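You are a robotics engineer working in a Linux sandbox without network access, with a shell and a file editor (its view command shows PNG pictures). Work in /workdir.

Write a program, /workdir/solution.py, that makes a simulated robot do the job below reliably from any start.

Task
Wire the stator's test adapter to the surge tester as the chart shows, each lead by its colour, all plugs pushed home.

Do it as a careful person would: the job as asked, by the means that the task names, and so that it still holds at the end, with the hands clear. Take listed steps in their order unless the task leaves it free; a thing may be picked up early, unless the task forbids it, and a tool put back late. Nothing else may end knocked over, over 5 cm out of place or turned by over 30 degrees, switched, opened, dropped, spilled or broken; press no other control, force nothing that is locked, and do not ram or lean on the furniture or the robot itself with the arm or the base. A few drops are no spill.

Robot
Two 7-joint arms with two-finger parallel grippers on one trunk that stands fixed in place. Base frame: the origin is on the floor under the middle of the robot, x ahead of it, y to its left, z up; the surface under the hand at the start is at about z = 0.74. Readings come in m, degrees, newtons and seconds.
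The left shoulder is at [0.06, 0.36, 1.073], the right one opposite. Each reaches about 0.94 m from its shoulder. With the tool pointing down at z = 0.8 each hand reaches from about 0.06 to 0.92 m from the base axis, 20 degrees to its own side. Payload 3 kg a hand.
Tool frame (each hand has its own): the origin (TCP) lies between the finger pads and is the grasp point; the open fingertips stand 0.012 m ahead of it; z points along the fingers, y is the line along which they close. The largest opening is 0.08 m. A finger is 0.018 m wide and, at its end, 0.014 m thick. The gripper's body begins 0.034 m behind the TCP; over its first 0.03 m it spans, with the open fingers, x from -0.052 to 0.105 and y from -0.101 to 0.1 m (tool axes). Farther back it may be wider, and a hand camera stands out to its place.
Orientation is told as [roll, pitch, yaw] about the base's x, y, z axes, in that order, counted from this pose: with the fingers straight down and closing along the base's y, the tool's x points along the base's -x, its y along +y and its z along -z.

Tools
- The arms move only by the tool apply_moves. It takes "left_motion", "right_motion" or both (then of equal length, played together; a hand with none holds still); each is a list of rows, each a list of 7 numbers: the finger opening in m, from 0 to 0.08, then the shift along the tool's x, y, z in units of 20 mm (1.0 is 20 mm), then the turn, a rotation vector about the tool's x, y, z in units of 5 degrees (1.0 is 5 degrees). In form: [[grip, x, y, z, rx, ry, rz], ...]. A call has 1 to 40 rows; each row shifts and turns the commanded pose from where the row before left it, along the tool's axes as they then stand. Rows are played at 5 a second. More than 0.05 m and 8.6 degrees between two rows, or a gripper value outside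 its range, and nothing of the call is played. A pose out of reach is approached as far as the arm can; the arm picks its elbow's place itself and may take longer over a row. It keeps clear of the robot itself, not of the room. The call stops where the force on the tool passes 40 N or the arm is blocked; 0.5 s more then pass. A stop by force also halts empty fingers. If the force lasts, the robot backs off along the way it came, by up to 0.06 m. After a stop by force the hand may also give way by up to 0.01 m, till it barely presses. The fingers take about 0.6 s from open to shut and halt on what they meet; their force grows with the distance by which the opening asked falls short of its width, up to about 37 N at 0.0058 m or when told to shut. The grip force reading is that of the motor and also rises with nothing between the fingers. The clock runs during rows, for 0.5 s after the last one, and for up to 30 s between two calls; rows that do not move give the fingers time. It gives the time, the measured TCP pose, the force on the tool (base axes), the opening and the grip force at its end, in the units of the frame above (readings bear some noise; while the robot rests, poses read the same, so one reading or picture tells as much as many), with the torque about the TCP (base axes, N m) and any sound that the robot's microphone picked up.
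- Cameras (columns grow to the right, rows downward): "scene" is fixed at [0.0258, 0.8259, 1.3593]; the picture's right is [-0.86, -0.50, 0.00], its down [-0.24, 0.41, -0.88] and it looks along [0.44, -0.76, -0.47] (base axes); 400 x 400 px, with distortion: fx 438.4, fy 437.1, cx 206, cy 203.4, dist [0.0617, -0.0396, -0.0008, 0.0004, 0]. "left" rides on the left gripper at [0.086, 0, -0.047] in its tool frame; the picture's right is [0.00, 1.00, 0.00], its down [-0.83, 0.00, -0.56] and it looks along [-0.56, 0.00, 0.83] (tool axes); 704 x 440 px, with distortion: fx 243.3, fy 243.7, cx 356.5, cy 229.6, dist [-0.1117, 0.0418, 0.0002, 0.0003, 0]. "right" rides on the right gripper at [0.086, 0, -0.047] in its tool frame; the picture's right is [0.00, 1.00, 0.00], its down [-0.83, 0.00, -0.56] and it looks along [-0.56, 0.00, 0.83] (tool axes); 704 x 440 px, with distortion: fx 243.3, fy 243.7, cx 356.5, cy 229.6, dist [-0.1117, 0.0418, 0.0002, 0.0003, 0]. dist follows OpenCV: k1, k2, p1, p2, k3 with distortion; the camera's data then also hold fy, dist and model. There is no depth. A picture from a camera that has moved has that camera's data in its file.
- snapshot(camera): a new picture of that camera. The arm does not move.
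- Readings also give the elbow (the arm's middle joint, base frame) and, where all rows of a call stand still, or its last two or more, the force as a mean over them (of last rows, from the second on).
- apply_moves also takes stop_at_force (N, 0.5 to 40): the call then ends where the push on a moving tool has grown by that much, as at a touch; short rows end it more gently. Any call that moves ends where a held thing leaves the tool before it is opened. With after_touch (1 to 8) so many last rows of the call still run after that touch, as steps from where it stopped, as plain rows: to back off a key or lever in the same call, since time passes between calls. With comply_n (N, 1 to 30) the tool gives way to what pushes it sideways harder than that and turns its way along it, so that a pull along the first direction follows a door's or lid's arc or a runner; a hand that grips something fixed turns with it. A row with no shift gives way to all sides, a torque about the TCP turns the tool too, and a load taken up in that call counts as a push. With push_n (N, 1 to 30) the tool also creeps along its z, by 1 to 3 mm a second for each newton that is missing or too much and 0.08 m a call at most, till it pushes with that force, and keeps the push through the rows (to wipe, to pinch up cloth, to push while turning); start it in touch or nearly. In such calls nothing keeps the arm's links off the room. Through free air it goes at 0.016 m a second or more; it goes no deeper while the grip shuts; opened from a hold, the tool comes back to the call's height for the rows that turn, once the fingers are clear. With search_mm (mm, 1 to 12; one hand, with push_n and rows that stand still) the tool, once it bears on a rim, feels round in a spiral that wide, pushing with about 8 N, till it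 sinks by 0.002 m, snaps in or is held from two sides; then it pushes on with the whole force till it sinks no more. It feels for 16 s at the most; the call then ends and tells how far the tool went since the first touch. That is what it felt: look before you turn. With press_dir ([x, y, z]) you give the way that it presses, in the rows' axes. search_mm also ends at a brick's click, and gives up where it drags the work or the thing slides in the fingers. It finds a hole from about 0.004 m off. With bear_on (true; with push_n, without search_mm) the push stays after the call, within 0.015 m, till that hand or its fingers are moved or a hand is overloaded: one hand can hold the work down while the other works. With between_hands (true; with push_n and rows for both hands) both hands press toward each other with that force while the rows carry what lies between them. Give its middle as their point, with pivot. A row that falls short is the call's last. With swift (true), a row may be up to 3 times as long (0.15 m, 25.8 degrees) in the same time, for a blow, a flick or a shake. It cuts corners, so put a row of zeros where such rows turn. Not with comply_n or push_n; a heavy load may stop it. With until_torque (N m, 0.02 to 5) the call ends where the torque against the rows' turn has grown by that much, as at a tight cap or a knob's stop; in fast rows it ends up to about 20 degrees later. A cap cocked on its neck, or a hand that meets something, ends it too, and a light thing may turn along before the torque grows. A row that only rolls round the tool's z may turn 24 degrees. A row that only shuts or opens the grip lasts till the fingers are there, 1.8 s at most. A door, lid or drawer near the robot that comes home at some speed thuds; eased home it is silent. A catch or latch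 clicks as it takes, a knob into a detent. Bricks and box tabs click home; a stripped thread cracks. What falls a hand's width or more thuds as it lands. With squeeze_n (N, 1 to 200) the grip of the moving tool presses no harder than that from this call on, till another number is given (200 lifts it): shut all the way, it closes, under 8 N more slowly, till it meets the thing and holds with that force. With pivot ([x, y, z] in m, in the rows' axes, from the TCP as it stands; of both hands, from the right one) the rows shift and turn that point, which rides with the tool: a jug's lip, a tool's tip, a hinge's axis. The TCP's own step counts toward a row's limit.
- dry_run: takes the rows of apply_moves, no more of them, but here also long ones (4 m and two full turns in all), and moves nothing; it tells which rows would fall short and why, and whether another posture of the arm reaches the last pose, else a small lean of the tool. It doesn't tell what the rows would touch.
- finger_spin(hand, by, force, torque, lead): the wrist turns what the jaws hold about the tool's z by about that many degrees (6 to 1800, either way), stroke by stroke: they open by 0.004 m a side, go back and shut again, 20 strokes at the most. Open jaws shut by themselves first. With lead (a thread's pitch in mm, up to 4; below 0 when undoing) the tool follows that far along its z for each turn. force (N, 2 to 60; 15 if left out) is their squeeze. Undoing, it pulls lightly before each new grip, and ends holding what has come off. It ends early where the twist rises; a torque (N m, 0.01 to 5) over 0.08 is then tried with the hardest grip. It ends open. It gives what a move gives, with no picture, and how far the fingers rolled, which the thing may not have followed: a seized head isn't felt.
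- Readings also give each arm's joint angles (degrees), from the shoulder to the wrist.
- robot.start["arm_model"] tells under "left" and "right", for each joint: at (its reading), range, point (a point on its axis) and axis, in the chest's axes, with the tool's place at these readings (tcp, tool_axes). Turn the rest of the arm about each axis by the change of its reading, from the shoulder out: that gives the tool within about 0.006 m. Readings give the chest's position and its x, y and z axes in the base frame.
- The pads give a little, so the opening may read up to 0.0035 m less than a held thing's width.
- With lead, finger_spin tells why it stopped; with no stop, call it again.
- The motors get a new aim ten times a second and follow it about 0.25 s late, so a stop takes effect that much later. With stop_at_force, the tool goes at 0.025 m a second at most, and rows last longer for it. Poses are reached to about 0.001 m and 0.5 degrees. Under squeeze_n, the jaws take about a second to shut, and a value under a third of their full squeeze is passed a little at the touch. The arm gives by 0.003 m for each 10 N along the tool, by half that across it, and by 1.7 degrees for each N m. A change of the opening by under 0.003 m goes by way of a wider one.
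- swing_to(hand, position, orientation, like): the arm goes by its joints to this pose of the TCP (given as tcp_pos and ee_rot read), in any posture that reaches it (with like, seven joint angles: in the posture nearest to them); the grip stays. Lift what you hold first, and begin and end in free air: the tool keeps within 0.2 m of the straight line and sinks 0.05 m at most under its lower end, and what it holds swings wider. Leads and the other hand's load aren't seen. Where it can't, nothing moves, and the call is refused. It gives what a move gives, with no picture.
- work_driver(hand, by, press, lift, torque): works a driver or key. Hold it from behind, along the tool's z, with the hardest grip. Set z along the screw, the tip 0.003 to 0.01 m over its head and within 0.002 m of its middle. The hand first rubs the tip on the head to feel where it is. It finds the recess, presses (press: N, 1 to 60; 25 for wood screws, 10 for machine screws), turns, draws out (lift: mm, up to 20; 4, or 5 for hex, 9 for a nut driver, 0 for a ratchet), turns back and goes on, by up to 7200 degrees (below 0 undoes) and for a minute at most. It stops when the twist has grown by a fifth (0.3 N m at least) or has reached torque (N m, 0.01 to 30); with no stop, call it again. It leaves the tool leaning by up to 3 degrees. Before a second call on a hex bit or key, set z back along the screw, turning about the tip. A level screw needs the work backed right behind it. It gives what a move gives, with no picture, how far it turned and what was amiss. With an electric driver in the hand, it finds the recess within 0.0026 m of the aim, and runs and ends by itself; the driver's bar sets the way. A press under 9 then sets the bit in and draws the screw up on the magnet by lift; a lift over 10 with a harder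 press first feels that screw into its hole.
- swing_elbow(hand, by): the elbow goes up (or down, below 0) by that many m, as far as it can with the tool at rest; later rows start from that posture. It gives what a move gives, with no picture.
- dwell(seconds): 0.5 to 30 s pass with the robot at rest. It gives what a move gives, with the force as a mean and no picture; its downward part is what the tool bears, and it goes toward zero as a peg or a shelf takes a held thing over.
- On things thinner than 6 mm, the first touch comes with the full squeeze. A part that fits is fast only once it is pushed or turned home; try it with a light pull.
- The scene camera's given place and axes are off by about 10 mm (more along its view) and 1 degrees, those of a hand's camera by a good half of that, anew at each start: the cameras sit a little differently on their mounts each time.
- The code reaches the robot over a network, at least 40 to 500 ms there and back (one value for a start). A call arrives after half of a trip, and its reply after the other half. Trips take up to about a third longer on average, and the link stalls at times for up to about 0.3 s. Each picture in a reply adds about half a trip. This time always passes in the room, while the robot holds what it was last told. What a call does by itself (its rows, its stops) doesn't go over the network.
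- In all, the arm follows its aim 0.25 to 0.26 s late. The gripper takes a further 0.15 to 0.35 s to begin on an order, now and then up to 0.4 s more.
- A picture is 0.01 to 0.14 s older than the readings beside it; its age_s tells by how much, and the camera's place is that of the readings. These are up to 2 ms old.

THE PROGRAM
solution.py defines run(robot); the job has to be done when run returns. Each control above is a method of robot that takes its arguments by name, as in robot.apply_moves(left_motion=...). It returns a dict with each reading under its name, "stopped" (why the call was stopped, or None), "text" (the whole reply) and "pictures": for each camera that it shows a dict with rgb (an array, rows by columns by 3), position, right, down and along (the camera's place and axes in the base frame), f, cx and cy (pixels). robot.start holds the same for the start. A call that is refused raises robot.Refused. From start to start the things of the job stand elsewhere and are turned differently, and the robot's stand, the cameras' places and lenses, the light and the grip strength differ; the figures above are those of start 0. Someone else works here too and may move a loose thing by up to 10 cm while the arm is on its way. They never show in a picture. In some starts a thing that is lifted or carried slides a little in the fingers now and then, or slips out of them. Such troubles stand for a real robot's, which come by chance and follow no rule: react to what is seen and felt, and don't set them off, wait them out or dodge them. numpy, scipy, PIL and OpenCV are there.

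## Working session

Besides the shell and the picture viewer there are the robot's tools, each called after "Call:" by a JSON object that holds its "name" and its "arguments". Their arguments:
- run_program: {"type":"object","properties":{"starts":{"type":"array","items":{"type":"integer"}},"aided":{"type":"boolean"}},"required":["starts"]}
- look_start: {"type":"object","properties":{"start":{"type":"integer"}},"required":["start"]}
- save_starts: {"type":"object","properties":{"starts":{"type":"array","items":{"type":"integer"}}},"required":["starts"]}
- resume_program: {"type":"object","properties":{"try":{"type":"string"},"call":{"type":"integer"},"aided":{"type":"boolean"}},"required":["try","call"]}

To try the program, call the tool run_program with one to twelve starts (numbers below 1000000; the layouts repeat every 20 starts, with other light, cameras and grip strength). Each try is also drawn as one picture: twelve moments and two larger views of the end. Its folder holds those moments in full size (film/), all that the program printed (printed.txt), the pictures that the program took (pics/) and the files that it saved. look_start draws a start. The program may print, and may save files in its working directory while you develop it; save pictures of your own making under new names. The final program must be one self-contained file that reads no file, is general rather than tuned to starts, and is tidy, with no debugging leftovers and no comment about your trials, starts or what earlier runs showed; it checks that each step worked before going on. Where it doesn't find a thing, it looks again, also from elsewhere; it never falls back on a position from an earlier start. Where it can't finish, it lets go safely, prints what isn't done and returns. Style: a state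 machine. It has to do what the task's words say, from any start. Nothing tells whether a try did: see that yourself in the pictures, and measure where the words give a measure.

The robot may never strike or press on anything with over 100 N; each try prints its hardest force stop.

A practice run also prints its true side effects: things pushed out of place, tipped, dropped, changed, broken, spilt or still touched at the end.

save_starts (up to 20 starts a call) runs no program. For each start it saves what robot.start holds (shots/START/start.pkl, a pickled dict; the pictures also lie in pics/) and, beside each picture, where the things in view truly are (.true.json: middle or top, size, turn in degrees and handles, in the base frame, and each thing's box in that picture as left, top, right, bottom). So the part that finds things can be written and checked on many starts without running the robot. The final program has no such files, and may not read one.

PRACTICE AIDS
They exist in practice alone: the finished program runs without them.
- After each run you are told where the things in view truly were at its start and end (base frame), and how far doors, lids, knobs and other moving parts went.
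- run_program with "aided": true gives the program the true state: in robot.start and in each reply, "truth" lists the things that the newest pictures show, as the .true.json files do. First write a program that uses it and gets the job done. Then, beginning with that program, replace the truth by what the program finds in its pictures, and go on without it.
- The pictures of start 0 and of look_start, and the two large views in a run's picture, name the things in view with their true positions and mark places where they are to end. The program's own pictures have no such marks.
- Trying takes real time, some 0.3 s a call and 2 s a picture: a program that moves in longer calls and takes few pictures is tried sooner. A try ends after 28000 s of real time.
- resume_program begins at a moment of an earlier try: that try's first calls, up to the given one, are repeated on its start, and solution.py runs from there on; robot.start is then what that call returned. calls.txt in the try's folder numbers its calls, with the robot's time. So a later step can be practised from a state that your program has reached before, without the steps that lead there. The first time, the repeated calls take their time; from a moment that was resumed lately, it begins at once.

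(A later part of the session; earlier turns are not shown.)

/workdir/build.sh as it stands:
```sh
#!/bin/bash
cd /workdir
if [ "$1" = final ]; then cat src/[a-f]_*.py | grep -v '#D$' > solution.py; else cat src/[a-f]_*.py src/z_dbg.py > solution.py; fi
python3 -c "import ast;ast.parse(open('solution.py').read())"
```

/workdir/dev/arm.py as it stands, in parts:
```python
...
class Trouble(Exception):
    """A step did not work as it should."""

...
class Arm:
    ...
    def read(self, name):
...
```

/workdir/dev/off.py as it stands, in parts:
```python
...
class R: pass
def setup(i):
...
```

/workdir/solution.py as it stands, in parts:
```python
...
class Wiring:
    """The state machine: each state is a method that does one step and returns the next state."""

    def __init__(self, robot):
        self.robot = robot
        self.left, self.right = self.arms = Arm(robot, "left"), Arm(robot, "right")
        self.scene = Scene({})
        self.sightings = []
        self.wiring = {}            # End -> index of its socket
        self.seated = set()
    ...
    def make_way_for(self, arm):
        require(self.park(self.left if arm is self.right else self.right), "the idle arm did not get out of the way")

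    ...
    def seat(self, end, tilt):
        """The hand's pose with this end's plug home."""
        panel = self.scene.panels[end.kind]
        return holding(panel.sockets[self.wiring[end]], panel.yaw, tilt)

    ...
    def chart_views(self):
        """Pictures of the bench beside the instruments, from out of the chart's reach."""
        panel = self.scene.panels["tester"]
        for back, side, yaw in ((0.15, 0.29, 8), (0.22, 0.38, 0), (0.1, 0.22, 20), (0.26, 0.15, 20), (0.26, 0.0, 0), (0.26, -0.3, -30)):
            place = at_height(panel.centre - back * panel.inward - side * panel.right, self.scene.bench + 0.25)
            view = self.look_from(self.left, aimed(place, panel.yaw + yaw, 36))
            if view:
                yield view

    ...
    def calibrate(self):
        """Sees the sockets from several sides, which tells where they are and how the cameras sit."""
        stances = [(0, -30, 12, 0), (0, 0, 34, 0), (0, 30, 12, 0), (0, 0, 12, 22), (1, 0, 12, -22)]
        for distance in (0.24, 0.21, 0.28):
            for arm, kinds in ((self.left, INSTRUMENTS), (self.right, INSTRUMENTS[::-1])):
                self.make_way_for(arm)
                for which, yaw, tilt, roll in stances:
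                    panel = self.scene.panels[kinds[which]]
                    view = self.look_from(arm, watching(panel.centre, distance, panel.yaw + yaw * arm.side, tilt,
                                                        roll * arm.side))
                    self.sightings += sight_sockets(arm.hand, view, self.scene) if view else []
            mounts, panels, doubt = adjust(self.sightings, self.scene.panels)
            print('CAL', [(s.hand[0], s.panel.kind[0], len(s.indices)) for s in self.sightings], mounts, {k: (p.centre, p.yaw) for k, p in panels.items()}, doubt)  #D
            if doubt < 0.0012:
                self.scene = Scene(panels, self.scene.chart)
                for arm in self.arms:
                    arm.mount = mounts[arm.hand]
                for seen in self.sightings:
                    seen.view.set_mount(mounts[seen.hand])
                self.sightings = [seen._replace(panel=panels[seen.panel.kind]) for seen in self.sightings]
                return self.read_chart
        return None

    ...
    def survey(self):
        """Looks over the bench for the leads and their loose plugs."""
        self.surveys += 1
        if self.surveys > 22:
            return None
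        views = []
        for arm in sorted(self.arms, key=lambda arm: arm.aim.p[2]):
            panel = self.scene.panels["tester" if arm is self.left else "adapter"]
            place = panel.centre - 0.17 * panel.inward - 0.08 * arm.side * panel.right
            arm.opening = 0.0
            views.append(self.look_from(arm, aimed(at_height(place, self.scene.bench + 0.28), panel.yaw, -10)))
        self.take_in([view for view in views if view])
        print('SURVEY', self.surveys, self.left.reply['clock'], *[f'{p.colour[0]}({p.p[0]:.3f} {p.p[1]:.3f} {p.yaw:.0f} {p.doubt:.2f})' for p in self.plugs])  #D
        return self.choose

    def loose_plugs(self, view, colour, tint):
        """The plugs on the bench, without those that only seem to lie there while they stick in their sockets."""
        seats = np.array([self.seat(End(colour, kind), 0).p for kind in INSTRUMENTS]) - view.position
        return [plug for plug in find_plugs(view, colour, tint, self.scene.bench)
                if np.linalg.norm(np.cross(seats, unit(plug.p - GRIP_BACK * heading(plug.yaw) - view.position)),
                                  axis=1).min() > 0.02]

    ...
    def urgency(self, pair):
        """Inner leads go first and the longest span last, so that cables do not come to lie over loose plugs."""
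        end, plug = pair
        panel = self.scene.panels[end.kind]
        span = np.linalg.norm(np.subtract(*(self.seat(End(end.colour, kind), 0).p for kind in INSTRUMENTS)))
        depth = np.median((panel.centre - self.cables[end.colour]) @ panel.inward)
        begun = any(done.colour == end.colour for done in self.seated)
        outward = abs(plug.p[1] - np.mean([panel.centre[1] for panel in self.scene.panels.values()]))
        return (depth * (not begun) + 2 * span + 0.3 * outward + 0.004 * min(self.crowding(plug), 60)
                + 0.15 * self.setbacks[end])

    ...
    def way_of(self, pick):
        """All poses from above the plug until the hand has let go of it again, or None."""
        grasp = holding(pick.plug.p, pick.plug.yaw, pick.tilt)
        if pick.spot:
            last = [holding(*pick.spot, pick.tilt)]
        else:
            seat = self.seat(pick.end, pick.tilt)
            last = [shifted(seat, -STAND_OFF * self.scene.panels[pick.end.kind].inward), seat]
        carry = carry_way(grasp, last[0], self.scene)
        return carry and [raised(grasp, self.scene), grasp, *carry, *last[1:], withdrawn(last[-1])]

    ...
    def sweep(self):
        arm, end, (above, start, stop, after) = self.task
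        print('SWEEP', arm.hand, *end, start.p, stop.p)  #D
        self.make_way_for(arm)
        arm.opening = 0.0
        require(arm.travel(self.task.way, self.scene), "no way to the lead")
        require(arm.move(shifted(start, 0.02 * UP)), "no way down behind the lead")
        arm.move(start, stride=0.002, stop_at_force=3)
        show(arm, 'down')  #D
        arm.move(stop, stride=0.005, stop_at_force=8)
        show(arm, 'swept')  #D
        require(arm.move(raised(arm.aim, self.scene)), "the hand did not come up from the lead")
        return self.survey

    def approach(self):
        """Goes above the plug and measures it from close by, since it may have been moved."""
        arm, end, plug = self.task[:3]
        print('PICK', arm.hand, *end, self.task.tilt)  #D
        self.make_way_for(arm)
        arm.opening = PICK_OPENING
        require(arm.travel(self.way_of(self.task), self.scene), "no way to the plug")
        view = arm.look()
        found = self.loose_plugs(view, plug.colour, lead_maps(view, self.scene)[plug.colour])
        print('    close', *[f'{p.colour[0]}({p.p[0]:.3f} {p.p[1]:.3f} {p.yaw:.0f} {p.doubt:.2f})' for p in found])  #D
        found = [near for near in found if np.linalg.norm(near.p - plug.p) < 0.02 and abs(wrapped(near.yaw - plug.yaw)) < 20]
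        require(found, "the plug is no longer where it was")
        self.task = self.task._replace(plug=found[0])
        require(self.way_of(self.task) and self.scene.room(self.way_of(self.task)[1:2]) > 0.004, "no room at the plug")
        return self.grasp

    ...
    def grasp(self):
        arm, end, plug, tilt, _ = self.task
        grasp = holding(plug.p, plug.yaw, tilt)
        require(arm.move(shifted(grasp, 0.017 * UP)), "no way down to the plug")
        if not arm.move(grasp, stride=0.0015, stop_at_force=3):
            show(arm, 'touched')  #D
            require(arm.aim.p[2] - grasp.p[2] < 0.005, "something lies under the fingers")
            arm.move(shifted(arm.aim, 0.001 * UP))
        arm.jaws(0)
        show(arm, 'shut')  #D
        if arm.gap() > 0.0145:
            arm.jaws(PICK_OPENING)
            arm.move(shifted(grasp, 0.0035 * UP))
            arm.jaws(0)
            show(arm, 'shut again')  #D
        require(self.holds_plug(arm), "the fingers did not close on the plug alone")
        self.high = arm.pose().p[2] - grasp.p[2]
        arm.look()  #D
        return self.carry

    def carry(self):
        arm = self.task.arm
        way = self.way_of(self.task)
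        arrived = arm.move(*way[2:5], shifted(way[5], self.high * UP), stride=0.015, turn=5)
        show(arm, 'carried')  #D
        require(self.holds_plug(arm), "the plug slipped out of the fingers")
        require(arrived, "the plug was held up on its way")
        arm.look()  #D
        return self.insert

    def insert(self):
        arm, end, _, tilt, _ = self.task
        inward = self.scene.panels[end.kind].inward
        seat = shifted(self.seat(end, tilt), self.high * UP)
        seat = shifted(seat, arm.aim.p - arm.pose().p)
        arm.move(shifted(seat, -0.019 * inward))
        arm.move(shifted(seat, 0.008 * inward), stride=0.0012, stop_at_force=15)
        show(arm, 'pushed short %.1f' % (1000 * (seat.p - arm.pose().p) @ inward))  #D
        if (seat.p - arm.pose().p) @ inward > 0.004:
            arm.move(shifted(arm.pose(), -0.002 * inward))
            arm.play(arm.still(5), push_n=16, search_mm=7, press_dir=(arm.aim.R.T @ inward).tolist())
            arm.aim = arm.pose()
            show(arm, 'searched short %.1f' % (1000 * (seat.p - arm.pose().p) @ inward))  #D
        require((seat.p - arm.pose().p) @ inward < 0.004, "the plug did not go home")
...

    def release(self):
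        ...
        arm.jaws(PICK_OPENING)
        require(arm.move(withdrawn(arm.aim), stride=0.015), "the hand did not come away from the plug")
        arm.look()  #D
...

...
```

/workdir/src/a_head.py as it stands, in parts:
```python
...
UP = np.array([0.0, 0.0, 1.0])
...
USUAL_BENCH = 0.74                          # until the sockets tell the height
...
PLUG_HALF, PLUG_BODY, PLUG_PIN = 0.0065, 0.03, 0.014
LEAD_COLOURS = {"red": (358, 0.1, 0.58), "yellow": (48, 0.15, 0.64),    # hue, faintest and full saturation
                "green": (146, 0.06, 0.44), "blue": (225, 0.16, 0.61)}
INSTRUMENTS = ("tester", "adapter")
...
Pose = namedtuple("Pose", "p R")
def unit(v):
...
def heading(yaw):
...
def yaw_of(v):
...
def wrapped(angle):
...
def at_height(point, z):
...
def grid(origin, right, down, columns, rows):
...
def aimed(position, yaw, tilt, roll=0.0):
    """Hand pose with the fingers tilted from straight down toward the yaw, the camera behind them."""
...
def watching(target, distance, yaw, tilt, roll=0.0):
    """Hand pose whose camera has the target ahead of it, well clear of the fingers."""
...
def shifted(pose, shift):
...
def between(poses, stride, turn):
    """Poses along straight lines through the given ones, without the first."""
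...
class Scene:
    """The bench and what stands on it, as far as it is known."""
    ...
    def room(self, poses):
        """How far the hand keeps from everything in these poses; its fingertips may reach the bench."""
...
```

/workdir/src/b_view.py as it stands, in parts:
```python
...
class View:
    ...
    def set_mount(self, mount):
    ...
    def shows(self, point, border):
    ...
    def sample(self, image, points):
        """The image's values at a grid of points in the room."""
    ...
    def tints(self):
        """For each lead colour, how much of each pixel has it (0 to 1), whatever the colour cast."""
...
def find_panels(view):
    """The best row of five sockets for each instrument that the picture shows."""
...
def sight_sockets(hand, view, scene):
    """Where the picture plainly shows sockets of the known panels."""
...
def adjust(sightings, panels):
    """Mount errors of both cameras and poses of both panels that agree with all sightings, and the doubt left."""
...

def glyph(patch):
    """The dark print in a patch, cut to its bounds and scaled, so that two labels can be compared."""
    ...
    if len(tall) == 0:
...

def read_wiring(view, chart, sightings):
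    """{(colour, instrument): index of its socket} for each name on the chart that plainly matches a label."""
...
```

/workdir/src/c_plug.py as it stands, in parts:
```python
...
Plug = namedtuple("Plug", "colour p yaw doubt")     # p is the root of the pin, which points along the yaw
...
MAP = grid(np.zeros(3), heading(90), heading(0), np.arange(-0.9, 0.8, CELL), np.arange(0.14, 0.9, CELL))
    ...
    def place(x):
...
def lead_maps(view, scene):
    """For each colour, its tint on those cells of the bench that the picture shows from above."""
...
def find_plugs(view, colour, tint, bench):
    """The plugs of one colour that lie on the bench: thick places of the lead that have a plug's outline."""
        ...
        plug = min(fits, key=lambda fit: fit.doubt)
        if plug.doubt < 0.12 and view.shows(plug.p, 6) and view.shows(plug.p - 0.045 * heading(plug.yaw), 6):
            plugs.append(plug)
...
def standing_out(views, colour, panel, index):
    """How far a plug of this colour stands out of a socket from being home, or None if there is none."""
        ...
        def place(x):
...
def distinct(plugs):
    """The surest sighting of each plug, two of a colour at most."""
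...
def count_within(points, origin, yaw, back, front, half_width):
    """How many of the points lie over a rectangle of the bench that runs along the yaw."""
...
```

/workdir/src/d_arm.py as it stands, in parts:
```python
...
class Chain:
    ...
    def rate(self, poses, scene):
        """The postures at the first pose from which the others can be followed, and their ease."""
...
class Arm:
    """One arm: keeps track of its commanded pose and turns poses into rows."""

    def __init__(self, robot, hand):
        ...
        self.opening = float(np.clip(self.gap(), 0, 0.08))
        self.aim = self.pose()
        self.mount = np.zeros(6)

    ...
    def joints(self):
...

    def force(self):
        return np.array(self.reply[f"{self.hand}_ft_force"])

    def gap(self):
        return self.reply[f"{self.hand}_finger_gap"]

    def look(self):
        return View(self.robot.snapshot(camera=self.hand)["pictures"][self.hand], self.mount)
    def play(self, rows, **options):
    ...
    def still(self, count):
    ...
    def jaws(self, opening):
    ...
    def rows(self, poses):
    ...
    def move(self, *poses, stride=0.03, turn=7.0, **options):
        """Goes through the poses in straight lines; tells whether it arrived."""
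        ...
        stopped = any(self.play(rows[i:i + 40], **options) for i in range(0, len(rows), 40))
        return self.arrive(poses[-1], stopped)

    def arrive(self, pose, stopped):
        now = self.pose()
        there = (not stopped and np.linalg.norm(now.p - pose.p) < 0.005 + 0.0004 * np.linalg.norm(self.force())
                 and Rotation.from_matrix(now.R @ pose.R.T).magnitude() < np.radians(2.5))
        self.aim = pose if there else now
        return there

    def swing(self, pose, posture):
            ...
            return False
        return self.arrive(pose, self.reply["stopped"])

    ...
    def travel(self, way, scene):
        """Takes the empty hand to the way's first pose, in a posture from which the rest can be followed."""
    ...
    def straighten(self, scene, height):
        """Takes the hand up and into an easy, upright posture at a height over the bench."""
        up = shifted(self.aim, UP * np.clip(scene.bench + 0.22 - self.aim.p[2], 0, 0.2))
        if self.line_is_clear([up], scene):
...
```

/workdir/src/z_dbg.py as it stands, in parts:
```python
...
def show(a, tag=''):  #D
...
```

View /tmp/m.png

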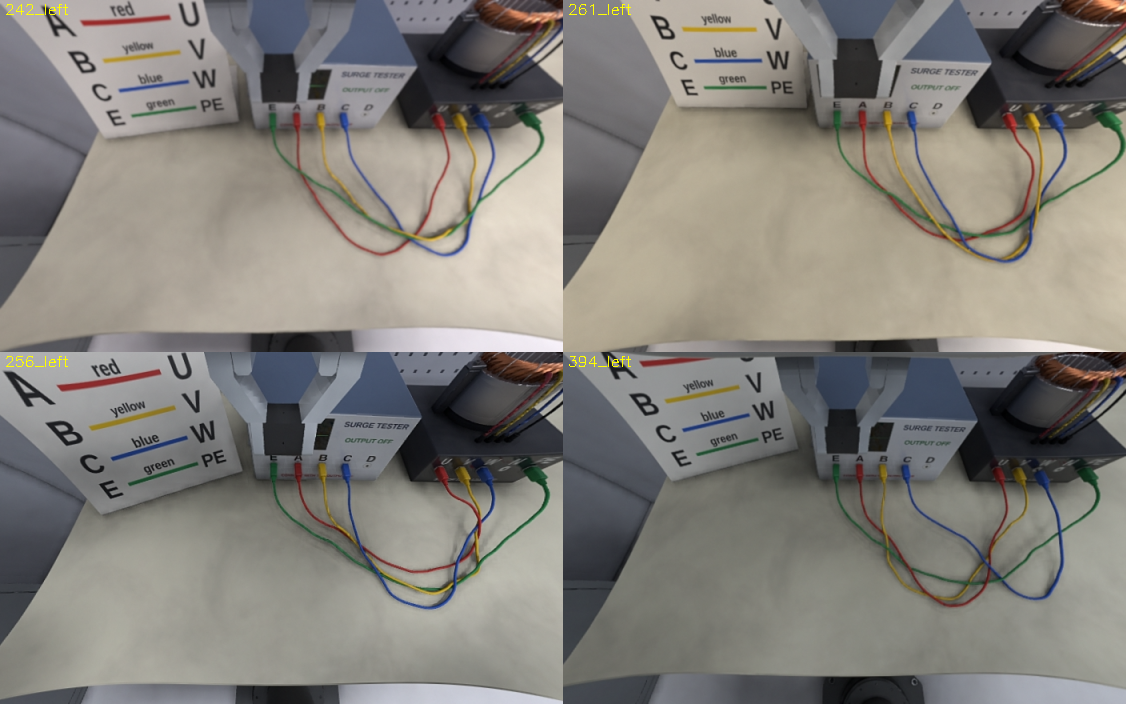

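```bash
cd /workdir && python3 - <<'E'
import re
p='src/d_arm.py';s=open(p).read()
s=s.replace('''    """One arm: keeps track of its commanded pose and turns poses into rows."""''','''    """One arm. Its rows are worked out from the measured pose, so that errors do not add up."""''')
s=s.replace("        self.aim = self.pose()\n","")
s=s.replace('''    def force(self):
        return np.array(self.reply[f"{self.hand}_ft_force"])

''','')
s=s.replace('''    def look(self):''','''    def heard(self, sound):
        return any(line.startswith("heard") and sound in line for line in self.reply["text"].splitlines())

    def look(self):''')
s=s.replace('''        return self.arrive(poses[-1], stopped)

    def arrive(self, pose, stopped):
        now = self.pose()
        there = (not stopped and np.linalg.norm(now.p - pose.p) < 0.005 + 0.0004 * np.linalg.norm(self.force())
                 and Rotation.from_matrix(now.R @ pose.R.T).magnitude() < np.radians(2.5))
        self.aim = pose if there else now
        return there
''','''        return not stopped and self.is_at(poses[-1])

    def is_at(self, pose):
        now = self.pose()
        return np.linalg.norm(now.p - pose.p) < 0.008 and Rotation.from_matrix(now.R @ pose.R.T).magnitude() < np.radians(3)
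''')
s=s.replace('''return self.arrive(pose, self.reply["stopped"])''','''return not self.reply["stopped"] and self.is_at(pose)''')
s=s.replace('''        up = shifted(self.aim, UP * np.clip(scene.bench + 0.22 - self.aim.p[2], 0, 0.2))''','''        up = shifted(self.pose(), UP * np.clip(scene.bench + 0.22 - self.pose().p[2], 0, 0.2))''')
s=s.replace('self.aim','self.pose()')
open(p,'w').write(s)

p='src/b_view.py';s=open(p).read()
s=s.replace('''def glyph(patch):''','''def chart_has_moved(view, chart):
    """Whether a bar of the chart is missing from where the picture should show it."""
    for colour, row in zip(chart.colours[2:], chart.rows[2:]):
        band = grid(row, chart.right, chart.slope, np.arange(-0.06, 0.06, 0.002), np.arange(-0.016, 0.016, 0.002))
        if not view.shows(band, 0) or np.mean(view.sample(view.tints[colour], band).max(axis=0) > 0.15) > 0.85:
            return False
    return True


def glyph(patch):''')
open(p,'w').write(s)

p='src/c_plug.py';s=open(p).read()
s=s.replace("if plug.doubt < 0.12 and view","if plug.doubt < 0.25 and view")
s+='''def footprint(plug):
    """Points round the edge of a lying plug, from its sleeve to the tip of its pin."""
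    along = np.arange(-0.036, PLUG_PIN, 0.003)
    half = np.select([along < -PLUG_BODY, along <= 0], [0.004, PLUG_HALF], 0.002)
    return np.vstack([plug.p + np.outer(along, heading(plug.yaw)) + np.outer(half, heading(plug.yaw + side))
                      for side in (-90, 90)])


'''
open(p,'w').write(s)
E
cat > src/e_plan.py <<'E'
# ---------------------------------------------------------------- planning

GRIP_BACK = 0.028           # from the root of the pin back to the TCP
TIP_LIFT = 0.0015           # of the fingertips over the bench
CARRY_HEIGHT = 0.105        # of the TCP over the bench
STAND_OFF = 0.024           # of the plug's body from the panel before it goes in
PICK_OPENING = 0.023
FINGER_ZONE = (-0.039, -0.013, 0.027)                   # back, front and half width, from the root of the pin
TILTS = {"tester": (28,), "adapter": (20, 10, 28)}      # the hand fits before the tall tester only well tilted
SWEEP_CLEAR = 0.15          # from the panels, where a swept lead is left
DRAG = 0.032                # how far a plug is drawn aside

End = namedtuple("End", "colour kind")                  # one end of a lead and the instrument it goes to
Pick = namedtuple("Pick", "arm end plug tilt")          # plug is None if it already sticks in its socket
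Stroke = namedtuple("Stroke", "arm end way")            # a sweep or a drag with the shut fingertips


def tip_drop(tilt):
    """How far the lowest edge of the fingertips is under the TCP."""
    return 0.012 * np.cos(np.radians(tilt)) + 0.009 * np.sin(np.radians(tilt))


def holding(root, yaw, tilt):
    """Hand pose that holds a level plug with the root of its pin at this place."""
    return aimed(root - GRIP_BACK * heading(yaw) + UP * (tip_drop(tilt) + TIP_LIFT - PLUG_HALF), yaw, tilt)


def raised(pose, scene):
    return Pose(at_height(pose.p, scene.bench + CARRY_HEIGHT), pose.R)


def withdrawn(pose):
    """The pose reached by drawing the hand back along its fingers."""
    return shifted(pose, -0.07 * pose.R[:, 2])


def carry_way(start, goal, scene):
    """Poses that lift a plug, turn it clear of the instruments and lower it at the goal; None if there is no room."""
    lifted, over = raised(start, scene), raised(goal, scene)
    inward = scene.panels["tester"].inward
    middle = (lifted.p + over.p) / 2
    for back in (0, 0.025, 0.05, 0.08, 0.12):
        way = [lifted, Pose(middle - back * inward, goal.R), over, goal]
        if scene.room(between(way[:3], 0.015, 6)) > min(0.015, scene.room([lifted, over]) - 0.003):
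            return way
    return None


def blockers(plug, plugs):
    """The other plugs that lie where the fingers have to go down beside this one."""
    return [other for other in plugs
            if other is not plug and count_within(footprint(other), plug.p, plug.yaw, *FINGER_ZONE)]


def other_cables(plug, cables):
    return np.vstack([cells for colour, cells in cables.items() if colour != plug.colour])


def crowding(plug, cables):
    """How much of other leads lies on the plug or where the fingers have to go."""
    others = other_cables(plug, cables)
    return (count_within(others, plug.p, plug.yaw, *FINGER_ZONE)
            + 2 * count_within(others, plug.p, plug.yaw, -0.045, PLUG_PIN, 0.007))


def sweep_ways(plug, cables, scene):
    """Ways for the shut fingers to hook a lead near its plug and draw it away from the instruments, best first."""
    panel, others = scene.panels["tester"], other_cables(plug, cables)
    own = cables[plug.colour]
    reach = np.linalg.norm((own - plug.p)[:, :2], axis=1)

    def low(point, tilt):
        return aimed(at_height(point, scene.bench + tip_drop(tilt) + TIP_LIFT), panel.yaw, tilt)

    for distance in (0.08, 0.065, *np.arange(0.095, 0.45, 0.015)):
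        near = own[abs(reach - distance) < 0.014]
        if len(near) < 10:
            continue
        hook = np.median(near, axis=0)
        hook += panel.inward * np.percentile((near - hook) @ panel.inward, 85)
        starts = (low(hook + behind * panel.inward, tilt)
                  for behind, tilt in ((0.009, 30), (0.006, 30), (0.005, 34), (0.003, 34), (0.015, 30), (0.022, 30)))
        for start in starts:
            if (count_within(others, start.p, panel.yaw, -0.004, 0.006, 0.016) == 0
                    and scene.room([start, raised(start, scene)]) > 0.003):
                length = max(SWEEP_CLEAR - (panel.centre - start.p) @ panel.inward, 0.06)
                stop = low(start.p - length * panel.inward, 15)
                yield [raised(start, scene), start, stop, raised(stop, scene)]
                break


def drag_ways(plug, plugs, scene):
    """Ways for the shut fingertips to bear on a plug's far edge and draw it aside, each with the plug as it will lie."""
    middle, tilt = plug.p - PLUG_BODY / 2 * heading(plug.yaw), 28
    for yaw in (plug.yaw + 90, plug.yaw - 90):
        start = aimed(middle + 0.006 * heading(yaw) + UP * (PLUG_HALF + tip_drop(tilt)), yaw, tilt)
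        stop = shifted(start, -DRAG * heading(yaw))
        way = [raised(start, scene), start, stop, raised(stop, scene)]
        lane = [count_within(footprint(other), middle, yaw, -DRAG - 0.004, 0, 0.026) for other in plugs if other is not plug]
        if not any(lane) and scene.room(way) > 0.004:
            yield way, plug._replace(p=plug.p - DRAG * heading(yaw))


def easiest(arms, way, scene):
    """The arm that best follows a way and its ease, 0 if none can; reaching across counts against an arm."""
    rated = [(arm.chain.rate(way, scene)[1].max(initial=0)
              / (1 + 3 * max(max(-arm.side * pose.p[1] for pose in way) - 0.1, 0)), arm) for arm in arms]
    ease, arm = max(rated, key=lambda pair: pair[0])
    return arm, ease


E
cat > src/f_job.py <<'E'
# ---------------------------------------------------------------- the job

MOST_ROUNDS = 60            # looks over the bench, each followed by one piece of work
BENCH_STANCES = [(0.17, 0.08, 0.28), (0.13, 0.2, 0.25), (0.24, 0.04, 0.2), (0.1, -0.08, 0.28)]  # back, outward, up


class Trouble(Exception):
    """A step did not work as it should."""


def require(done, trouble):
    if not done:
        raise Trouble(trouble)


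class Wiring:
    """The state machine: each state is a method that does one step and returns the next state."""

    def __init__(self, robot):
        self.left, self.right = self.arms = Arm(robot, "left"), Arm(robot, "right")
        self.scene = Scene({})
        self.sightings, self.chart_view = [], None
        self.wiring = {}            # End -> index of its socket
        self.plugged = {}           # End -> how far its plug was seen to stand out of the socket
        self.pressed = set()        # ends whose plug was gripped again and felt to be home
        self.snagged = set()        # ends whose plug the fingers could not get hold of
        self.setbacks = Counter()   # by End, and by state where no plug is in work
        self.plugs, self.cables = [], {}
        self.task = None
        self.grip_high = 0.0        # how much higher than planned the fingers hold the plug
        self.rounds = self.fruitless_rounds = 0

    # ---- helpers

    def park(self, arm):
        pose = aimed([0.36, 0.62 * arm.side, self.scene.bench + 0.38], 15 * arm.side, 0)
        return arm.is_at(pose) or arm.travel([pose], self.scene)

    def make_way_for(self, arm):
        require(self.park(self.left if arm is self.right else self.right), "the idle arm did not get out of the way")

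    def looks_from(self, arm, poses):
        """Pictures from those of the poses that the hand can get to, taken as they are asked for."""
        arm.opening = 0.0
        for pose in poses:
            if self.scene.room([pose]) > 0.02 and arm.travel([pose], self.scene):
                yield arm.look()
            else: print('   no view', arm.hand, pose.p)  #D

    def seat(self, end, tilt):
        """The hand's pose with this end's plug home."""
        panel = self.scene.panels[end.kind]
        return holding(panel.sockets[self.wiring[end]], panel.yaw, tilt)

    def sockets_of(self, colour):
        return np.array([self.scene.panels[kind].sockets[self.wiring[End(colour, kind)]] for kind in INSTRUMENTS])

    def is_home(self, end):
        return self.plugged.get(end, 1.0) < (0.003 if end in self.pressed else 0.0015)

    def undone(self):
        return [End(*end) for end in itertools.product(LEAD_COLOURS, INSTRUMENTS) if not self.is_home(End(*end))]

    # ---- finding out what is where

    def find_instruments(self):
        for arm in self.arms:
            arm.jaws(0)
        self.make_way_for(self.left)
        panels = {}
        places = itertools.product((0.42, 0.47, 0.36), (0.0, -0.17, 0.17, -0.32), [USUAL_BENCH + 0.23])
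        for view in self.looks_from(self.left, [aimed(place, 0, 22) for place in places]):
            panels = {**find_panels(view), **panels}
            if len(panels) == len(INSTRUMENTS):
                self.scene = Scene(panels)
                return self.find_chart
        raise Trouble("the sockets of the tester and of the adapter were not both found")

    def chart_views(self):
        """Pictures of the bench beside the instruments, from out of the chart's reach."""
        self.make_way_for(self.left)
        panel = self.scene.panels["tester"]
        stances = [(0.15, 0.29, 8), (0.22, 0.38, 0), (0.1, 0.22, 20), (0.26, 0.15, 20), (0.26, 0.0, 0), (0.26, -0.3, -30)]
        return self.looks_from(self.left, [
            aimed(at_height(panel.centre - back * panel.inward - side * panel.right, self.scene.bench + 0.25),
                  panel.yaw + yaw, 36) for back, side, yaw in stances])

    def place_chart(self, view):
        """Puts the chart into the scene if the picture shows it."""
        chart = find_chart(view, self.scene.bench)
        if chart:
            self.scene, self.chart_view = Scene(self.scene.panels, chart), view
        return bool(chart)

    def find_chart(self):
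        require(any(map(self.place_chart, self.chart_views())), "the wiring chart was not found")
        return self.calibrate

    def calibrate(self):
        """Sees the sockets from several sides, which tells where they are and how the cameras sit."""
        stances = [(0, -30, 12, 0), (0, 0, 34, 0), (0, 30, 12, 0), (0, 0, 12, 22), (1, 0, 12, -22)]
        for distance in (0.24, 0.21, 0.28):
            for arm, kinds in ((self.left, INSTRUMENTS), (self.right, INSTRUMENTS[::-1])):
                self.make_way_for(arm)
                panels = [self.scene.panels[kind] for kind in kinds]
                poses = [watching(panels[which].centre, distance, panels[which].yaw + yaw * arm.side, tilt, roll * arm.side)
                         for which, yaw, tilt, roll in stances]
                for view in self.looks_from(arm, poses):
                    self.sightings += sight_sockets(arm.hand, view, self.scene)
            mounts, panels, doubt = adjust(self.sightings, self.scene.panels)
            print('CAL', [(s.hand[0], s.panel.kind[0], len(s.indices)) for s in self.sightings], mounts, {k: (p.centre, p.yaw) for k, p in panels.items()}, doubt)  #D
            if doubt < 0.0012:
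                self.scene = Scene(panels, self.scene.chart)
                for arm in self.arms:
                    arm.mount = mounts[arm.hand]
                for seen in self.sightings:
                    seen.view.set_mount(mounts[seen.hand])
                self.chart_view.set_mount(self.left.mount)
                self.sightings = [seen._replace(panel=panels[seen.panel.kind]) for seen in self.sightings]
                return self.read_chart
        raise Trouble("the sockets could not be measured well enough")

    def take_wiring(self, view):
        """Adds what the picture shows of the chart; tells whether each end now has a socket of its own."""
        if self.place_chart(view):
            for end, index in read_wiring(view, self.scene.chart, self.sightings).items():
                self.wiring[End(*end)] = index
        print('WIRING', self.wiring)  #D
        return len({(end.kind, index) for end, index in self.wiring.items()}) == 2 * len(LEAD_COLOURS)

    def read_chart(self):
        require(self.take_wiring(self.chart_view) or any(map(self.take_wiring, self.chart_views())),
                "the wiring chart could not be read")
        return self.survey

    def bench_views(self, arm, stances):
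        panel = self.scene.panels["tester" if arm is self.left else "adapter"]
        return list(self.looks_from(arm, [
            aimed(at_height(panel.centre - back * panel.inward - outward * arm.side * panel.right, self.scene.bench + up),
                  panel.yaw, -10) for back, outward, up in stances]))

    def survey(self):
        """Looks over the bench for the leads and their loose plugs, from more places if the last look led nowhere."""
        self.task = None
        self.rounds += 1
        if self.rounds > MOST_ROUNDS:
            return self.finish
        views = {}
        for arm in sorted(self.arms, key=lambda arm: arm.pose().p[2]):
            if self.fruitless_rounds:
                self.make_way_for(arm)
            views[arm] = self.bench_views(arm, BENCH_STANCES if self.fruitless_rounds else BENCH_STANCES[:1])
        if any(chart_has_moved(view, self.scene.chart) for view in views[self.left][:1]):
            print('CHART MOVED')  #D
            any(map(self.place_chart, self.chart_views()))
        self.take_in(views[self.left] + views[self.right])
        print('SURVEY', self.rounds, self.left.reply['clock'], *[f'{p.colour[0]}({p.p[0]:.3f} {p.p[1]:.3f} {p.yaw:.0f} {p.doubt:.2f})' for p in self.plugs])  #D
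        return self.choose

    def loose_plugs(self, view, colour, tint):
        """The plugs on the bench, without those that only seem to lie there while they stick in their sockets."""
        seats = self.sockets_of(colour) - PLUG_BODY / 2 * self.scene.panels["tester"].inward - view.position
        plugs = []
        for plug in find_plugs(view, colour, tint, self.scene.bench):
            sight = unit(plug.p - PLUG_BODY / 2 * heading(plug.yaw) - view.position)
            hidden = [End(colour, kind) in self.plugged and np.linalg.norm(np.cross(seat, sight)) < 0.025
                      for kind, seat in zip(INSTRUMENTS, seats)]
            if not any(hidden) and (plug.doubt < 0.12 or self.fruitless_rounds):
                plugs.append(plug)
        return plugs

    def take_in(self, views):
        plugs, covered = [], {colour: np.zeros(MAP.shape[:2], bool) for colour in LEAD_COLOURS}
        for view in views:
            for colour, tint in lead_maps(view, self.scene).items():
                plugs += self.loose_plugs(view, colour, tint)
                covered[colour] |= tint > 0.35
        self.plugs = distinct(plugs)
        self.cables = {colour: MAP[cells] for colour, cells in covered.items()}

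    def examine(self, arm, kind, ends):
        """Looks down on an instrument's sockets, again from elsewhere if in doubt, and notes how these plugs sit."""
        self.make_way_for(arm)
        panel, views = self.scene.panels[kind], []
        middle = panel.sockets[[self.wiring[end] for end in ends]].mean(axis=0)
        poses = [watching(middle + side * panel.right, distance, panel.yaw, tilt)
                 for side, distance, tilt in ((-0.04, 0.23, -8), (0.05, 0.23, 4), (0.0, 0.28, 0))]
        for view in itertools.islice(self.looks_from(arm, poses), 2):
            views.append(view)
            for end in ends:
                out = standing_out(views, end.colour, panel, self.wiring[end])
                if out is None:
                    self.plugged.pop(end, None)
                else:
                    self.plugged[end] = out
            print('    OUT', kind, *[f'{e.colour[0]} {1000 * self.plugged.get(e, np.nan):.1f}' for e in ends])  #D
            if all(map(self.is_home, ends)):
                break
        require(views, "the sockets could not be looked at")

    def inspect(self):
        """Looks at all eight sockets."""
        for arm, kind in zip(self.arms, INSTRUMENTS):
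            self.examine(arm, kind, [End(colour, kind) for colour in LEAD_COLOURS])
        return self.survey if self.undone() else self.finish

    # ---- deciding

    def loose_ends(self):
        """Each end that is not plugged in, with the loose plug that is to serve it."""
        pairs = []
        for colour in LEAD_COLOURS:
            ends = [End(colour, kind) for kind in INSTRUMENTS if End(colour, kind) not in self.plugged]
            plugs = [plug for plug in self.plugs if plug.colour == colour]
            count = min(len(ends), len(plugs))
            matchings = [list(zip(some_ends, some_plugs)) for some_ends in itertools.combinations(ends, count)
                         for some_plugs in itertools.permutations(plugs, count)]
            pairs += min(matchings, key=lambda matching: sum(
                np.sum((self.seat(end, 0).p - plug.p) ** 2) + plug.doubt for end, plug in matching))
        return pairs

    def urgency(self, pair):
        """Inner leads go first and the longest span last, so that cables do not come to lie over loose plugs."""
        end, plug = pair
        panel, sockets = self.scene.panels[end.kind], self.sockets_of(end.colour)
        begun = any(other.colour == end.colour for other in self.plugged)
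        depth = 0 if begun else np.median((panel.centre - self.cables[end.colour]) @ panel.inward)
        outward = abs((plug.p - sockets.mean(axis=0)) @ panel.right)
        return (depth + 2 * np.linalg.norm(sockets[0] - sockets[1]) + 0.3 * outward
                + 0.004 * min(crowding(plug, self.cables), 60) + 0.15 * self.setbacks[end])

    def fitting_tilts(self, end, plug):
        return [tilt for tilt in TILTS[end.kind] if self.scene.room([holding(plug.p, plug.yaw, tilt)]) > 0.007]

    def way_of(self, pick):
        """All poses from above the plug until the hand has let go of it again, or None."""
        grasp, seat = holding(pick.plug.p, pick.plug.yaw, pick.tilt), self.seat(pick.end, pick.tilt)
        carry = carry_way(grasp, shifted(seat, -STAND_OFF * self.scene.panels[pick.end.kind].inward), self.scene)
        return carry and [raised(grasp, self.scene), grasp, *carry, seat, withdrawn(seat)]

    def plan_pick(self, end, plug):
        best, plan = 0, None
        for tilt in self.fitting_tilts(end, plug):
            way = self.way_of(Pick(None, end, plug, tilt))
            arm, ease = easiest(self.arms, way, self.scene) if way else (None, 0)
            if ease > best + 5:
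                best, plan = ease, (self.approach, Pick(arm, end, plug, tilt))
            if ease > 25:
                break
        return plan

    def plan_stroke(self, state, end, ways):
        for way in ways:
            arm, ease = easiest(self.arms, way, self.scene)
            if ease:
                return state, Stroke(arm, end, way)
        return None

    def plan_sweep(self, end, plug):
        return self.plan_stroke(self.sweep, end, sweep_ways(plug, self.cables, self.scene))

    def plan_drag(self, end, plug):
        """Draws a plug, or one that lies beside it, to where both will be freest."""
        options = []
        for mover in [plug, *blockers(plug, self.plugs)]:
            for way, moved in drag_ways(mover, self.plugs, self.scene):
                plugs = [moved if other is mover else other for other in self.plugs]
                wanted = moved if mover is plug else plug
                options.append((400 * len(blockers(wanted, plugs)) + 100 * len(blockers(moved, plugs))
                                + 300 * (not self.fitting_tilts(end, moved)) + crowding(moved, self.cables), way))
        return self.plan_stroke(self.drag, end, [way for _, way in sorted(options, key=lambda option: option[0])])

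    def plans(self):
        """What could be done next, each as a state and its task or as None, the most fitting first."""
        for end in self.undone():
            if end in self.plugged:
                yield self.grip_again, Pick(self.arms[INSTRUMENTS.index(end.kind)], end, None, TILTS[end.kind][0])
        pairs = sorted(self.loose_ends(), key=self.urgency)
        print('   ', *[f'{e.colour[0]}{e.kind[0]}:{self.urgency((e, p)):.2f}/{crowding(p, self.cables)}/{len(self.fitting_tilts(e, p))}' + 'B' * len(blockers(p, self.plugs)) for e, p in pairs])  #D
        for end, plug in pairs:
            if not self.fitting_tilts(end, plug):
                yield self.plan_sweep(end, plug) or self.plan_drag(end, plug)
        for end, plug in pairs:
            hemmed_in = blockers(plug, self.plugs) or (end in self.snagged and crowding(plug, self.cables))
            yield self.plan_drag(end, plug) if hemmed_in else self.plan_pick(end, plug)
        for end, plug in pairs:
            yield self.plan_sweep(end, plug) or self.plan_drag(end, plug) or self.plan_pick(end, plug)

    def choose(self):
        for state, self.task in filter(None, self.plans()):
            return state
        self.fruitless_rounds += 1
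        return self.inspect if self.fruitless_rounds < 4 else self.finish

    # ---- making room

    def begin_stroke(self):
        arm, end, way = self.task
        self.snagged.discard(end)
        self.make_way_for(arm)
        arm.opening = 0.0
        require(arm.travel(way, self.scene) and arm.move(shifted(way[1], 0.017 * UP)), "no way to the lead")

    def sweep(self):
        """Hooks a lead that lies too near the instruments for the hand, and draws it out."""
        arm, end, (_, start, stop, _) = self.task
        print('SWEEP', arm.hand, *end, start.p, stop.p)  #D
        self.begin_stroke()
        if not arm.move(start, stride=0.002, stop_at_force=3):
            show(arm, 'touched')  #D
            require(arm.pose().p[2] - start.p[2] < 0.006, "something lies under the fingers")
        if not arm.move(stop, stride=0.005, stop_at_force=8):
            show(arm, 'held up')  #D
            self.setbacks[end] += 1
        return self.come_away

    def drag(self):
        """Bears lightly on a plug and draws it aside, so that the fingers get room."""
        arm, end, (_, start, stop, _) = self.task
        print('DRAG', arm.hand, *end, start.p, stop.p)  #D
        self.begin_stroke()
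        require(not arm.move(shifted(start, -0.004 * UP), stride=0.0015, stop_at_force=2), "no plug under the fingers")
        show(arm, 'touched')  #D
        now = arm.pose()
        arm.play(arm.still(3) + arm.rows(between([now, shifted(now, stop.p - start.p)], 0.003, 5)),
                 push_n=3, press_dir=(now.R.T @ -UP).tolist())
        return self.come_away

    # ---- plugging in

    def approach(self):
        """Goes above the plug and measures it from close by, since it may have been moved."""
        arm, end, plug, tilt = self.task
        print('PICK', arm.hand, *end, tilt)  #D
        self.make_way_for(arm)
        arm.opening = PICK_OPENING
        require(arm.travel(self.way_of(self.task), self.scene), "no way to the plug")
        view = arm.look()
        found = find_plugs(view, plug.colour, lead_maps(view, self.scene)[plug.colour], self.scene.bench)
        print('    close', *[f'{p.colour[0]}({p.p[0]:.3f} {p.p[1]:.3f} {p.yaw:.0f} {p.doubt:.2f})' for p in found])  #D
        found = [near for near in found if np.linalg.norm(near.p - plug.p) < 0.02 and abs(wrapped(near.yaw - plug.yaw)) < 20]
        if not found:
            self.snagged.add(end)
        require(found, "the plug is no longer where it was")
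        self.task = self.task._replace(plug=found[0])
        way = self.way_of(self.task)
        require(way and self.scene.room(way[1:2]) > 0.004, "no room at the plug")
        return self.grasp

    def holds_plug(self, arm):
        return arm.opening == 0 and 0.0095 < arm.gap() < 0.0145

    def grasp(self):
        arm, end, plug, tilt = self.task
        grasp = holding(plug.p, plug.yaw, tilt)
        self.snagged.add(end)
        require(arm.move(shifted(grasp, 0.017 * UP)), "no way down to the plug")
        if not arm.move(grasp, stride=0.0015, stop_at_force=3):
            show(arm, 'touched')  #D
            require(arm.pose().p[2] - grasp.p[2] < 0.0055, "something lies under the fingers")
            arm.move(shifted(arm.pose(), 0.001 * UP))
        arm.jaws(0)
        show(arm, 'shut')  #D
        if arm.gap() > 0.0145:
            arm.jaws(PICK_OPENING)
            arm.move(shifted(grasp, 0.0035 * UP))
            arm.jaws(0)
            show(arm, 'shut again')  #D
        require(self.holds_plug(arm), "the fingers did not close on the plug alone")
        self.snagged.discard(end)
        self.grip_high = arm.pose().p[2] - grasp.p[2]
        return self.carry

    def carry(self):
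        arm, way = self.task.arm, self.way_of(self.task)
        arrived = arm.move(*way[2:5], shifted(way[5], self.grip_high * UP), stride=0.015, turn=5)
        show(arm, 'carried')  #D
        require(self.holds_plug(arm), "the plug slipped out of the fingers")
        require(arrived, "the plug was held up on its way")
        arm.look()  #D
        return self.insert

    def push_in(self, line):
        """Pushes the held plug in along a line through this pose; how far it stays short of home."""
        arm, end, _, tilt = self.task
        inward, seat = self.scene.panels[end.kind].inward, self.seat(end, tilt)
        arm.move(shifted(line, ((seat.p - line.p) @ inward + 0.007) * inward), stride=0.0012, stop_at_force=15)
        show(arm, 'pushed short %.1f' % (1000 * (seat.p - arm.pose().p) @ inward))  #D
        return 0.0 if arm.heard("snap") else (seat.p - arm.pose().p) @ inward

    def insert(self):
        """Lines the pin up and pushes it in, feeling for the hole if it meets the rim."""
        arm, end, _, tilt = self.task
        inward, seat = self.scene.panels[end.kind].inward, shifted(self.seat(end, tilt), self.grip_high * UP)
        for out in (0.021, 0.019, 0.018):
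            arm.move(shifted(seat, -out * inward))
            if np.linalg.norm(np.cross(arm.pose().p - seat.p, inward)) < 0.0007:
                break
        short = self.push_in(seat)
        if short > 0.008:
            arm.move(shifted(arm.pose(), -0.002 * inward))
            arm.play(arm.still(5), push_n=14, search_mm=8, press_dir=(arm.pose().R.T @ inward).tolist())
            show(arm, 'searched short %.1f' % (1000 * (seat.p - arm.pose().p) @ inward))  #D
            short = 0.0 if arm.heard("snap") else self.push_in(arm.pose())
        require(short < 0.008, "the pin did not find its socket")
        return self.release

    def grip_again(self):
        """Takes hold of a plug that stands out of its socket, now in line with it, and pushes it home."""
        arm, end, _, tilt = self.task
        print('PRESS', arm.hand, *end)  #D
        seat = self.seat(end, tilt)
        grip = shifted(seat, -self.plugged[end] * self.scene.panels[end.kind].inward)
        self.make_way_for(arm)
        arm.opening, self.grip_high = PICK_OPENING, 0.0
        require(arm.travel([withdrawn(grip), grip, seat], self.scene)
                and arm.move(shifted(grip, -0.02 * grip.R[:, 2]))
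                and arm.move(grip, stride=0.003, stop_at_force=5), "no way to the plug in its socket")
        arm.jaws(0)
        show(arm, 'shut')  #D
        require(self.holds_plug(arm), "the fingers did not close on the plug in its socket")
        require(self.push_in(arm.pose()) < 0.0025, "the plug does not go home")
        self.pressed.add(end)
        return self.release

    def release(self):
        arm, end = self.task[:2]
        arm.jaws(PICK_OPENING)
        require(arm.move(withdrawn(arm.pose()), stride=0.015), "the hand did not come away from the plug")
        self.examine(arm, end.kind, [end])
        require(end in self.plugged, "the plug did not stay in its socket")
        self.fruitless_rounds = 0
        return self.survey if self.undone() else self.inspect

    # ---- when something goes wrong

    def after_trouble(self, state):
        """The state that follows one that failed."""
        if state == self.finish:
            return None
        if self.task is None:
            self.setbacks[state] += 1
            return state if self.setbacks[state] < 3 else self.finish
        ladder = [self.recover, self.set_down, self.come_away, self.survey]
        return ladder[ladder.index(state) + 1] if state in ladder else self.recover

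    def free_spots(self):
        """Poses in which the held plug can be laid clear of other leads and within its own lead's reach, best first."""
        _, end, plug, tilt = self.task
        panel, sockets = self.scene.panels[end.kind], self.sockets_of(end.colour)
        own, far = sockets if end.kind == INSTRUMENTS[0] else sockets[::-1]
        outward, origin = unit(own - far), plug.p if plug else own
        reach = max(np.linalg.norm(own - far) + 0.06, np.linalg.norm(origin - far))
        spots = [Plug(end.colour, at_height(own - back * panel.inward + side * outward, self.scene.bench + PLUG_HALF),
                      yaw_of(outward + ahead * panel.inward), 0)
                 for back in np.arange(0.13, 0.32, 0.03) for side in np.arange(-0.12, 0.2, 0.03) for ahead in (0.2, 1)]
        others = other_cables(spots[0], self.cables)
        spots = sorted((spot for spot in spots if np.linalg.norm(spot.p - far) < reach), key=lambda spot: (
            0.003 * count_within(others, spot.p, spot.yaw, -0.08, 0.025, 0.04) + np.linalg.norm(spot.p - origin)))
        return [holding(spot.p, spot.yaw, tilt) for spot in spots[:30] if tilt in self.fitting_tilts(end, spot)]

    def recover(self):
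        """Takes a plug that is still held over a free place, from which it can be picked anew."""
        arm, end = self.task[:2]
        self.setbacks[end] += 1
        if not self.holds_plug(arm):
            return self.come_away
        self.plugged.pop(end, None)
        self.pressed.discard(end)
        inward = self.scene.panels[end.kind].inward
        if np.linalg.norm(arm.pose().p - self.seat(end, self.task.tilt).p) < STAND_OFF:
            arm.move(shifted(arm.pose(), -STAND_OFF * inward), stride=0.003)
        for goal in self.free_spots():
            way = carry_way(arm.pose(), goal, self.scene)
            if way and arm.chain.ease(arm.joints(), [arm.pose(), *way], self.scene)[0] > 0:
                print('    to spot', goal.p)  #D
                arm.move(*way[:3], shifted(goal, 0.025 * UP), stride=0.015, turn=5)
                break
        return self.set_down

    def set_down(self):
        arm = self.task.arm
        if self.holds_plug(arm):
            now = arm.pose()
            low = at_height(now.p, self.scene.bench + tip_drop(self.task.tilt) + TIP_LIFT + max(self.grip_high, 0))
            arm.move(Pose(low, now.R), stride=0.002, stop_at_force=3)
            show(arm, 'set down')  #D
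        return self.come_away

    def come_away(self):
        """Lets go of whatever is between the fingers and takes the hand up."""
        arm = self.task.arm
        if arm.opening == 0 and arm.gap() > 0.0015:
            arm.jaws(PICK_OPENING)
        now = arm.pose()
        if now.p[2] < self.scene.bench + CARRY_HEIGHT - 0.01:
            arm.move(max(raised(now, self.scene), withdrawn(now), key=lambda pose: min(self.scene.room([pose]), 0.02)))
        return self.survey

    def finish(self):
        """Takes both empty hands clear of the bench."""
        for arm in sorted(self.arms, key=lambda arm: arm.pose().p[2]):
            if not self.park(arm):
                arm.straighten(self.scene, 0.35)
        return None


def run(robot):
    job = Wiring(robot)
    state = job.find_instruments
    while state:
        try:
            state = state()
        except (Trouble, robot.Refused, ValueError) as trouble:
            print(f"Trouble in {state.__name__}: {trouble}")
            if not isinstance(trouble, Trouble): import traceback; traceback.print_exc()  #D
            state = job.after_trouble(state)
    for end in job.undone():
        print(f"Not done: the {end.colour} lead is not plugged home at the {end.kind}.")
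    if not job.undone():
        print("All four leads are wired as the chart shows, with all eight plugs home.")
    print('\n' * 3000)  #D
E
./build.sh final && ./build.sh && cat > dev/t20.py <<'E'
exec(open('dev/off.py').read())
for i in range(20):
    J,V=setup(i);t2=time.time();o=[]
    for e,p in sorted(J.loose_ends(),key=J.urgency):
        if J.fitting_tilts(e,p):
            k=J.plan_pick(e,p);o.append(e.colour[0]+e.kind[0]+':'+(f'{k[1].arm.hand[0].upper()}{k[1].tilt}' if k else f'NONE{p.p[:2]}{p.yaw:.0f}'))
        else:
            k=J.plan_sweep(e,p);o.append(e.colour[0]+e.kind[0]+':'+(f's{np.linalg.norm(k[1].way[1].p-p.p)*100:.0f}' if k else 'NOSWEEP'))
        o[-1]+='B'*len(blockers(p,J.plugs))+('d' if J.plan_drag(e,p) else '')
    J.task=Pick(J.left,e,p,28)
    print(i,*o,'moved',chart_has_moved(V['l_over'],J.scene.chart),len(J.free_spots()),'t %.1f'%(time.time()-t2))
for e in J.wiring: 
    s=J.seat(e,TILTS[e.kind][0]);print(e,J.scene.room([s]),J.scene.room([shifted(s,0.007*heading(0))]))
E
python3 dev/t20.py
```

```text
0 ya:s8d ra:s8d rt:L28d ba:R20d bt:R28d yt:L28d gt:R28d ga:R20d moved False 30 t 2.2
1 rt:s24 ra:s21 ba:R10d yt:s8 bt:s8d ya:s8d ga:R20d gt:L28d moved False 30 t 1.6
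2 rt:s8d ya:R20d bt:R28d ba:R20d yt:R28d ra:R20d gt:R28d ga:R20d moved False 30 t 1.9
3 rt:s8d ra:s8d yt:R28d ya:s8d ba:R20d bt:L28d ga:R20d gt:L28d moved True 30 t 1.7
4 yt:s8d rt:s8d ya:R20d ra:s8d bt:R28d ba:s8d gt:R28d ga:R20d moved True 30 t 1.8
5 rt:s8 ra:s8d yt:L28d ba:R20d bt:L28d ya:s8d ga:R20d gt:R28d moved True 30 t 2.1
6 ra:s8d rt:s8d ba:R20d bt:L28d yt:R28d ya:L20d gt:R28d ga:R20d moved False 30 t 2.0
7 rt:L28d yt:L28d ba:R20d ya:R20d bt:R28d ra:s8d gt:L28d ga:R20d moved True 30 t 2.0
8 ra:s8d rt:s8d bt:R28d ba:R20d ya:R20d yt:L28d gt:R28d ga:R20d moved True 30 t 2.1
9 rt:s8d ra:s8d ya:R20d yt:L28d ba:L20d bt:L28d gt:R28d ga:R20d moved True 30 t 2.3
10 rt:s21 ra:R10d yt:s8d bt:R28d ba:R20d ya:s8d gt:L28d ga:R20d moved True 30 t 1.8
11 rt:s8 ya:s8d yt:L28d ra:R10d ba:R20 bt:R28d ga:R20d gt:L28d moved True 30 t 1.8
12 rt:s8 ra:s8d ya:R20d yt:L28d ba:R20d bt:L28d ga:R28d gt:R28d moved True 30 t 2.4
13 rt:s8d ya:R20d ra:R20d yt:L28d ba:L20d bt:L28d ga:R20d gt:R28d moved False 30 t 2.2
14 rt:s20 ra:s8d ya:R20d yt:L28d ba:R20d bt:L28d gt:R28d ga:R20d moved True 30 t 1.8
15 yt:s8 ya:R20d rt:s8d ba:R20d bt:L28d ra:R20d ga:R20d gt:L28d moved True 30 t 2.0
16 rt:s22 ra:R20d yt:L28d bt:R28d ba:R20d ya:R20d ga:L20d gt:R28d moved True 30 t 1.8
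17 rt:s23 ra:s8d yt:s8d ya:R20d ba:R20d bt:R28d gt:R28d ga:R20d moved True 30 t 1.7
18 rt:s8d yt:R28d ra:R20 ba:R20d ya:R20d bt:L28d gt:L28d ga:s8d moved True 30 t 1.6
19 rt:s8d ra:s23 ya:s8d yt:L28d bt:R28d ba:R20d ga:R28 gt:L28d moved True 30 t 2.4
End(colour='red', kind='tester') 0.0046213601850585845 -0.002378639804672761
End(colour='red', kind='adapter') 0.015438524693018735 0.008438528100508713
End(colour='yellow', kind='tester') 0.004621360185058543 -0.0023786398046727886
End(colour='yellow', kind='adapter') 0.015438524693018735 0.008438528100508741
End(colour='blue', kind='tester') 0.004621360185058515 -0.00237863980467283
End(colour='blue', kind='adapter') 0.015438524693018763 0.008438528100508769
End(colour='green', kind='tester') 0.004621360185058501 -0.00237863980467283
End(colour='green', kind='adapter') 0.01543852469301879 0.008438528100508796
```

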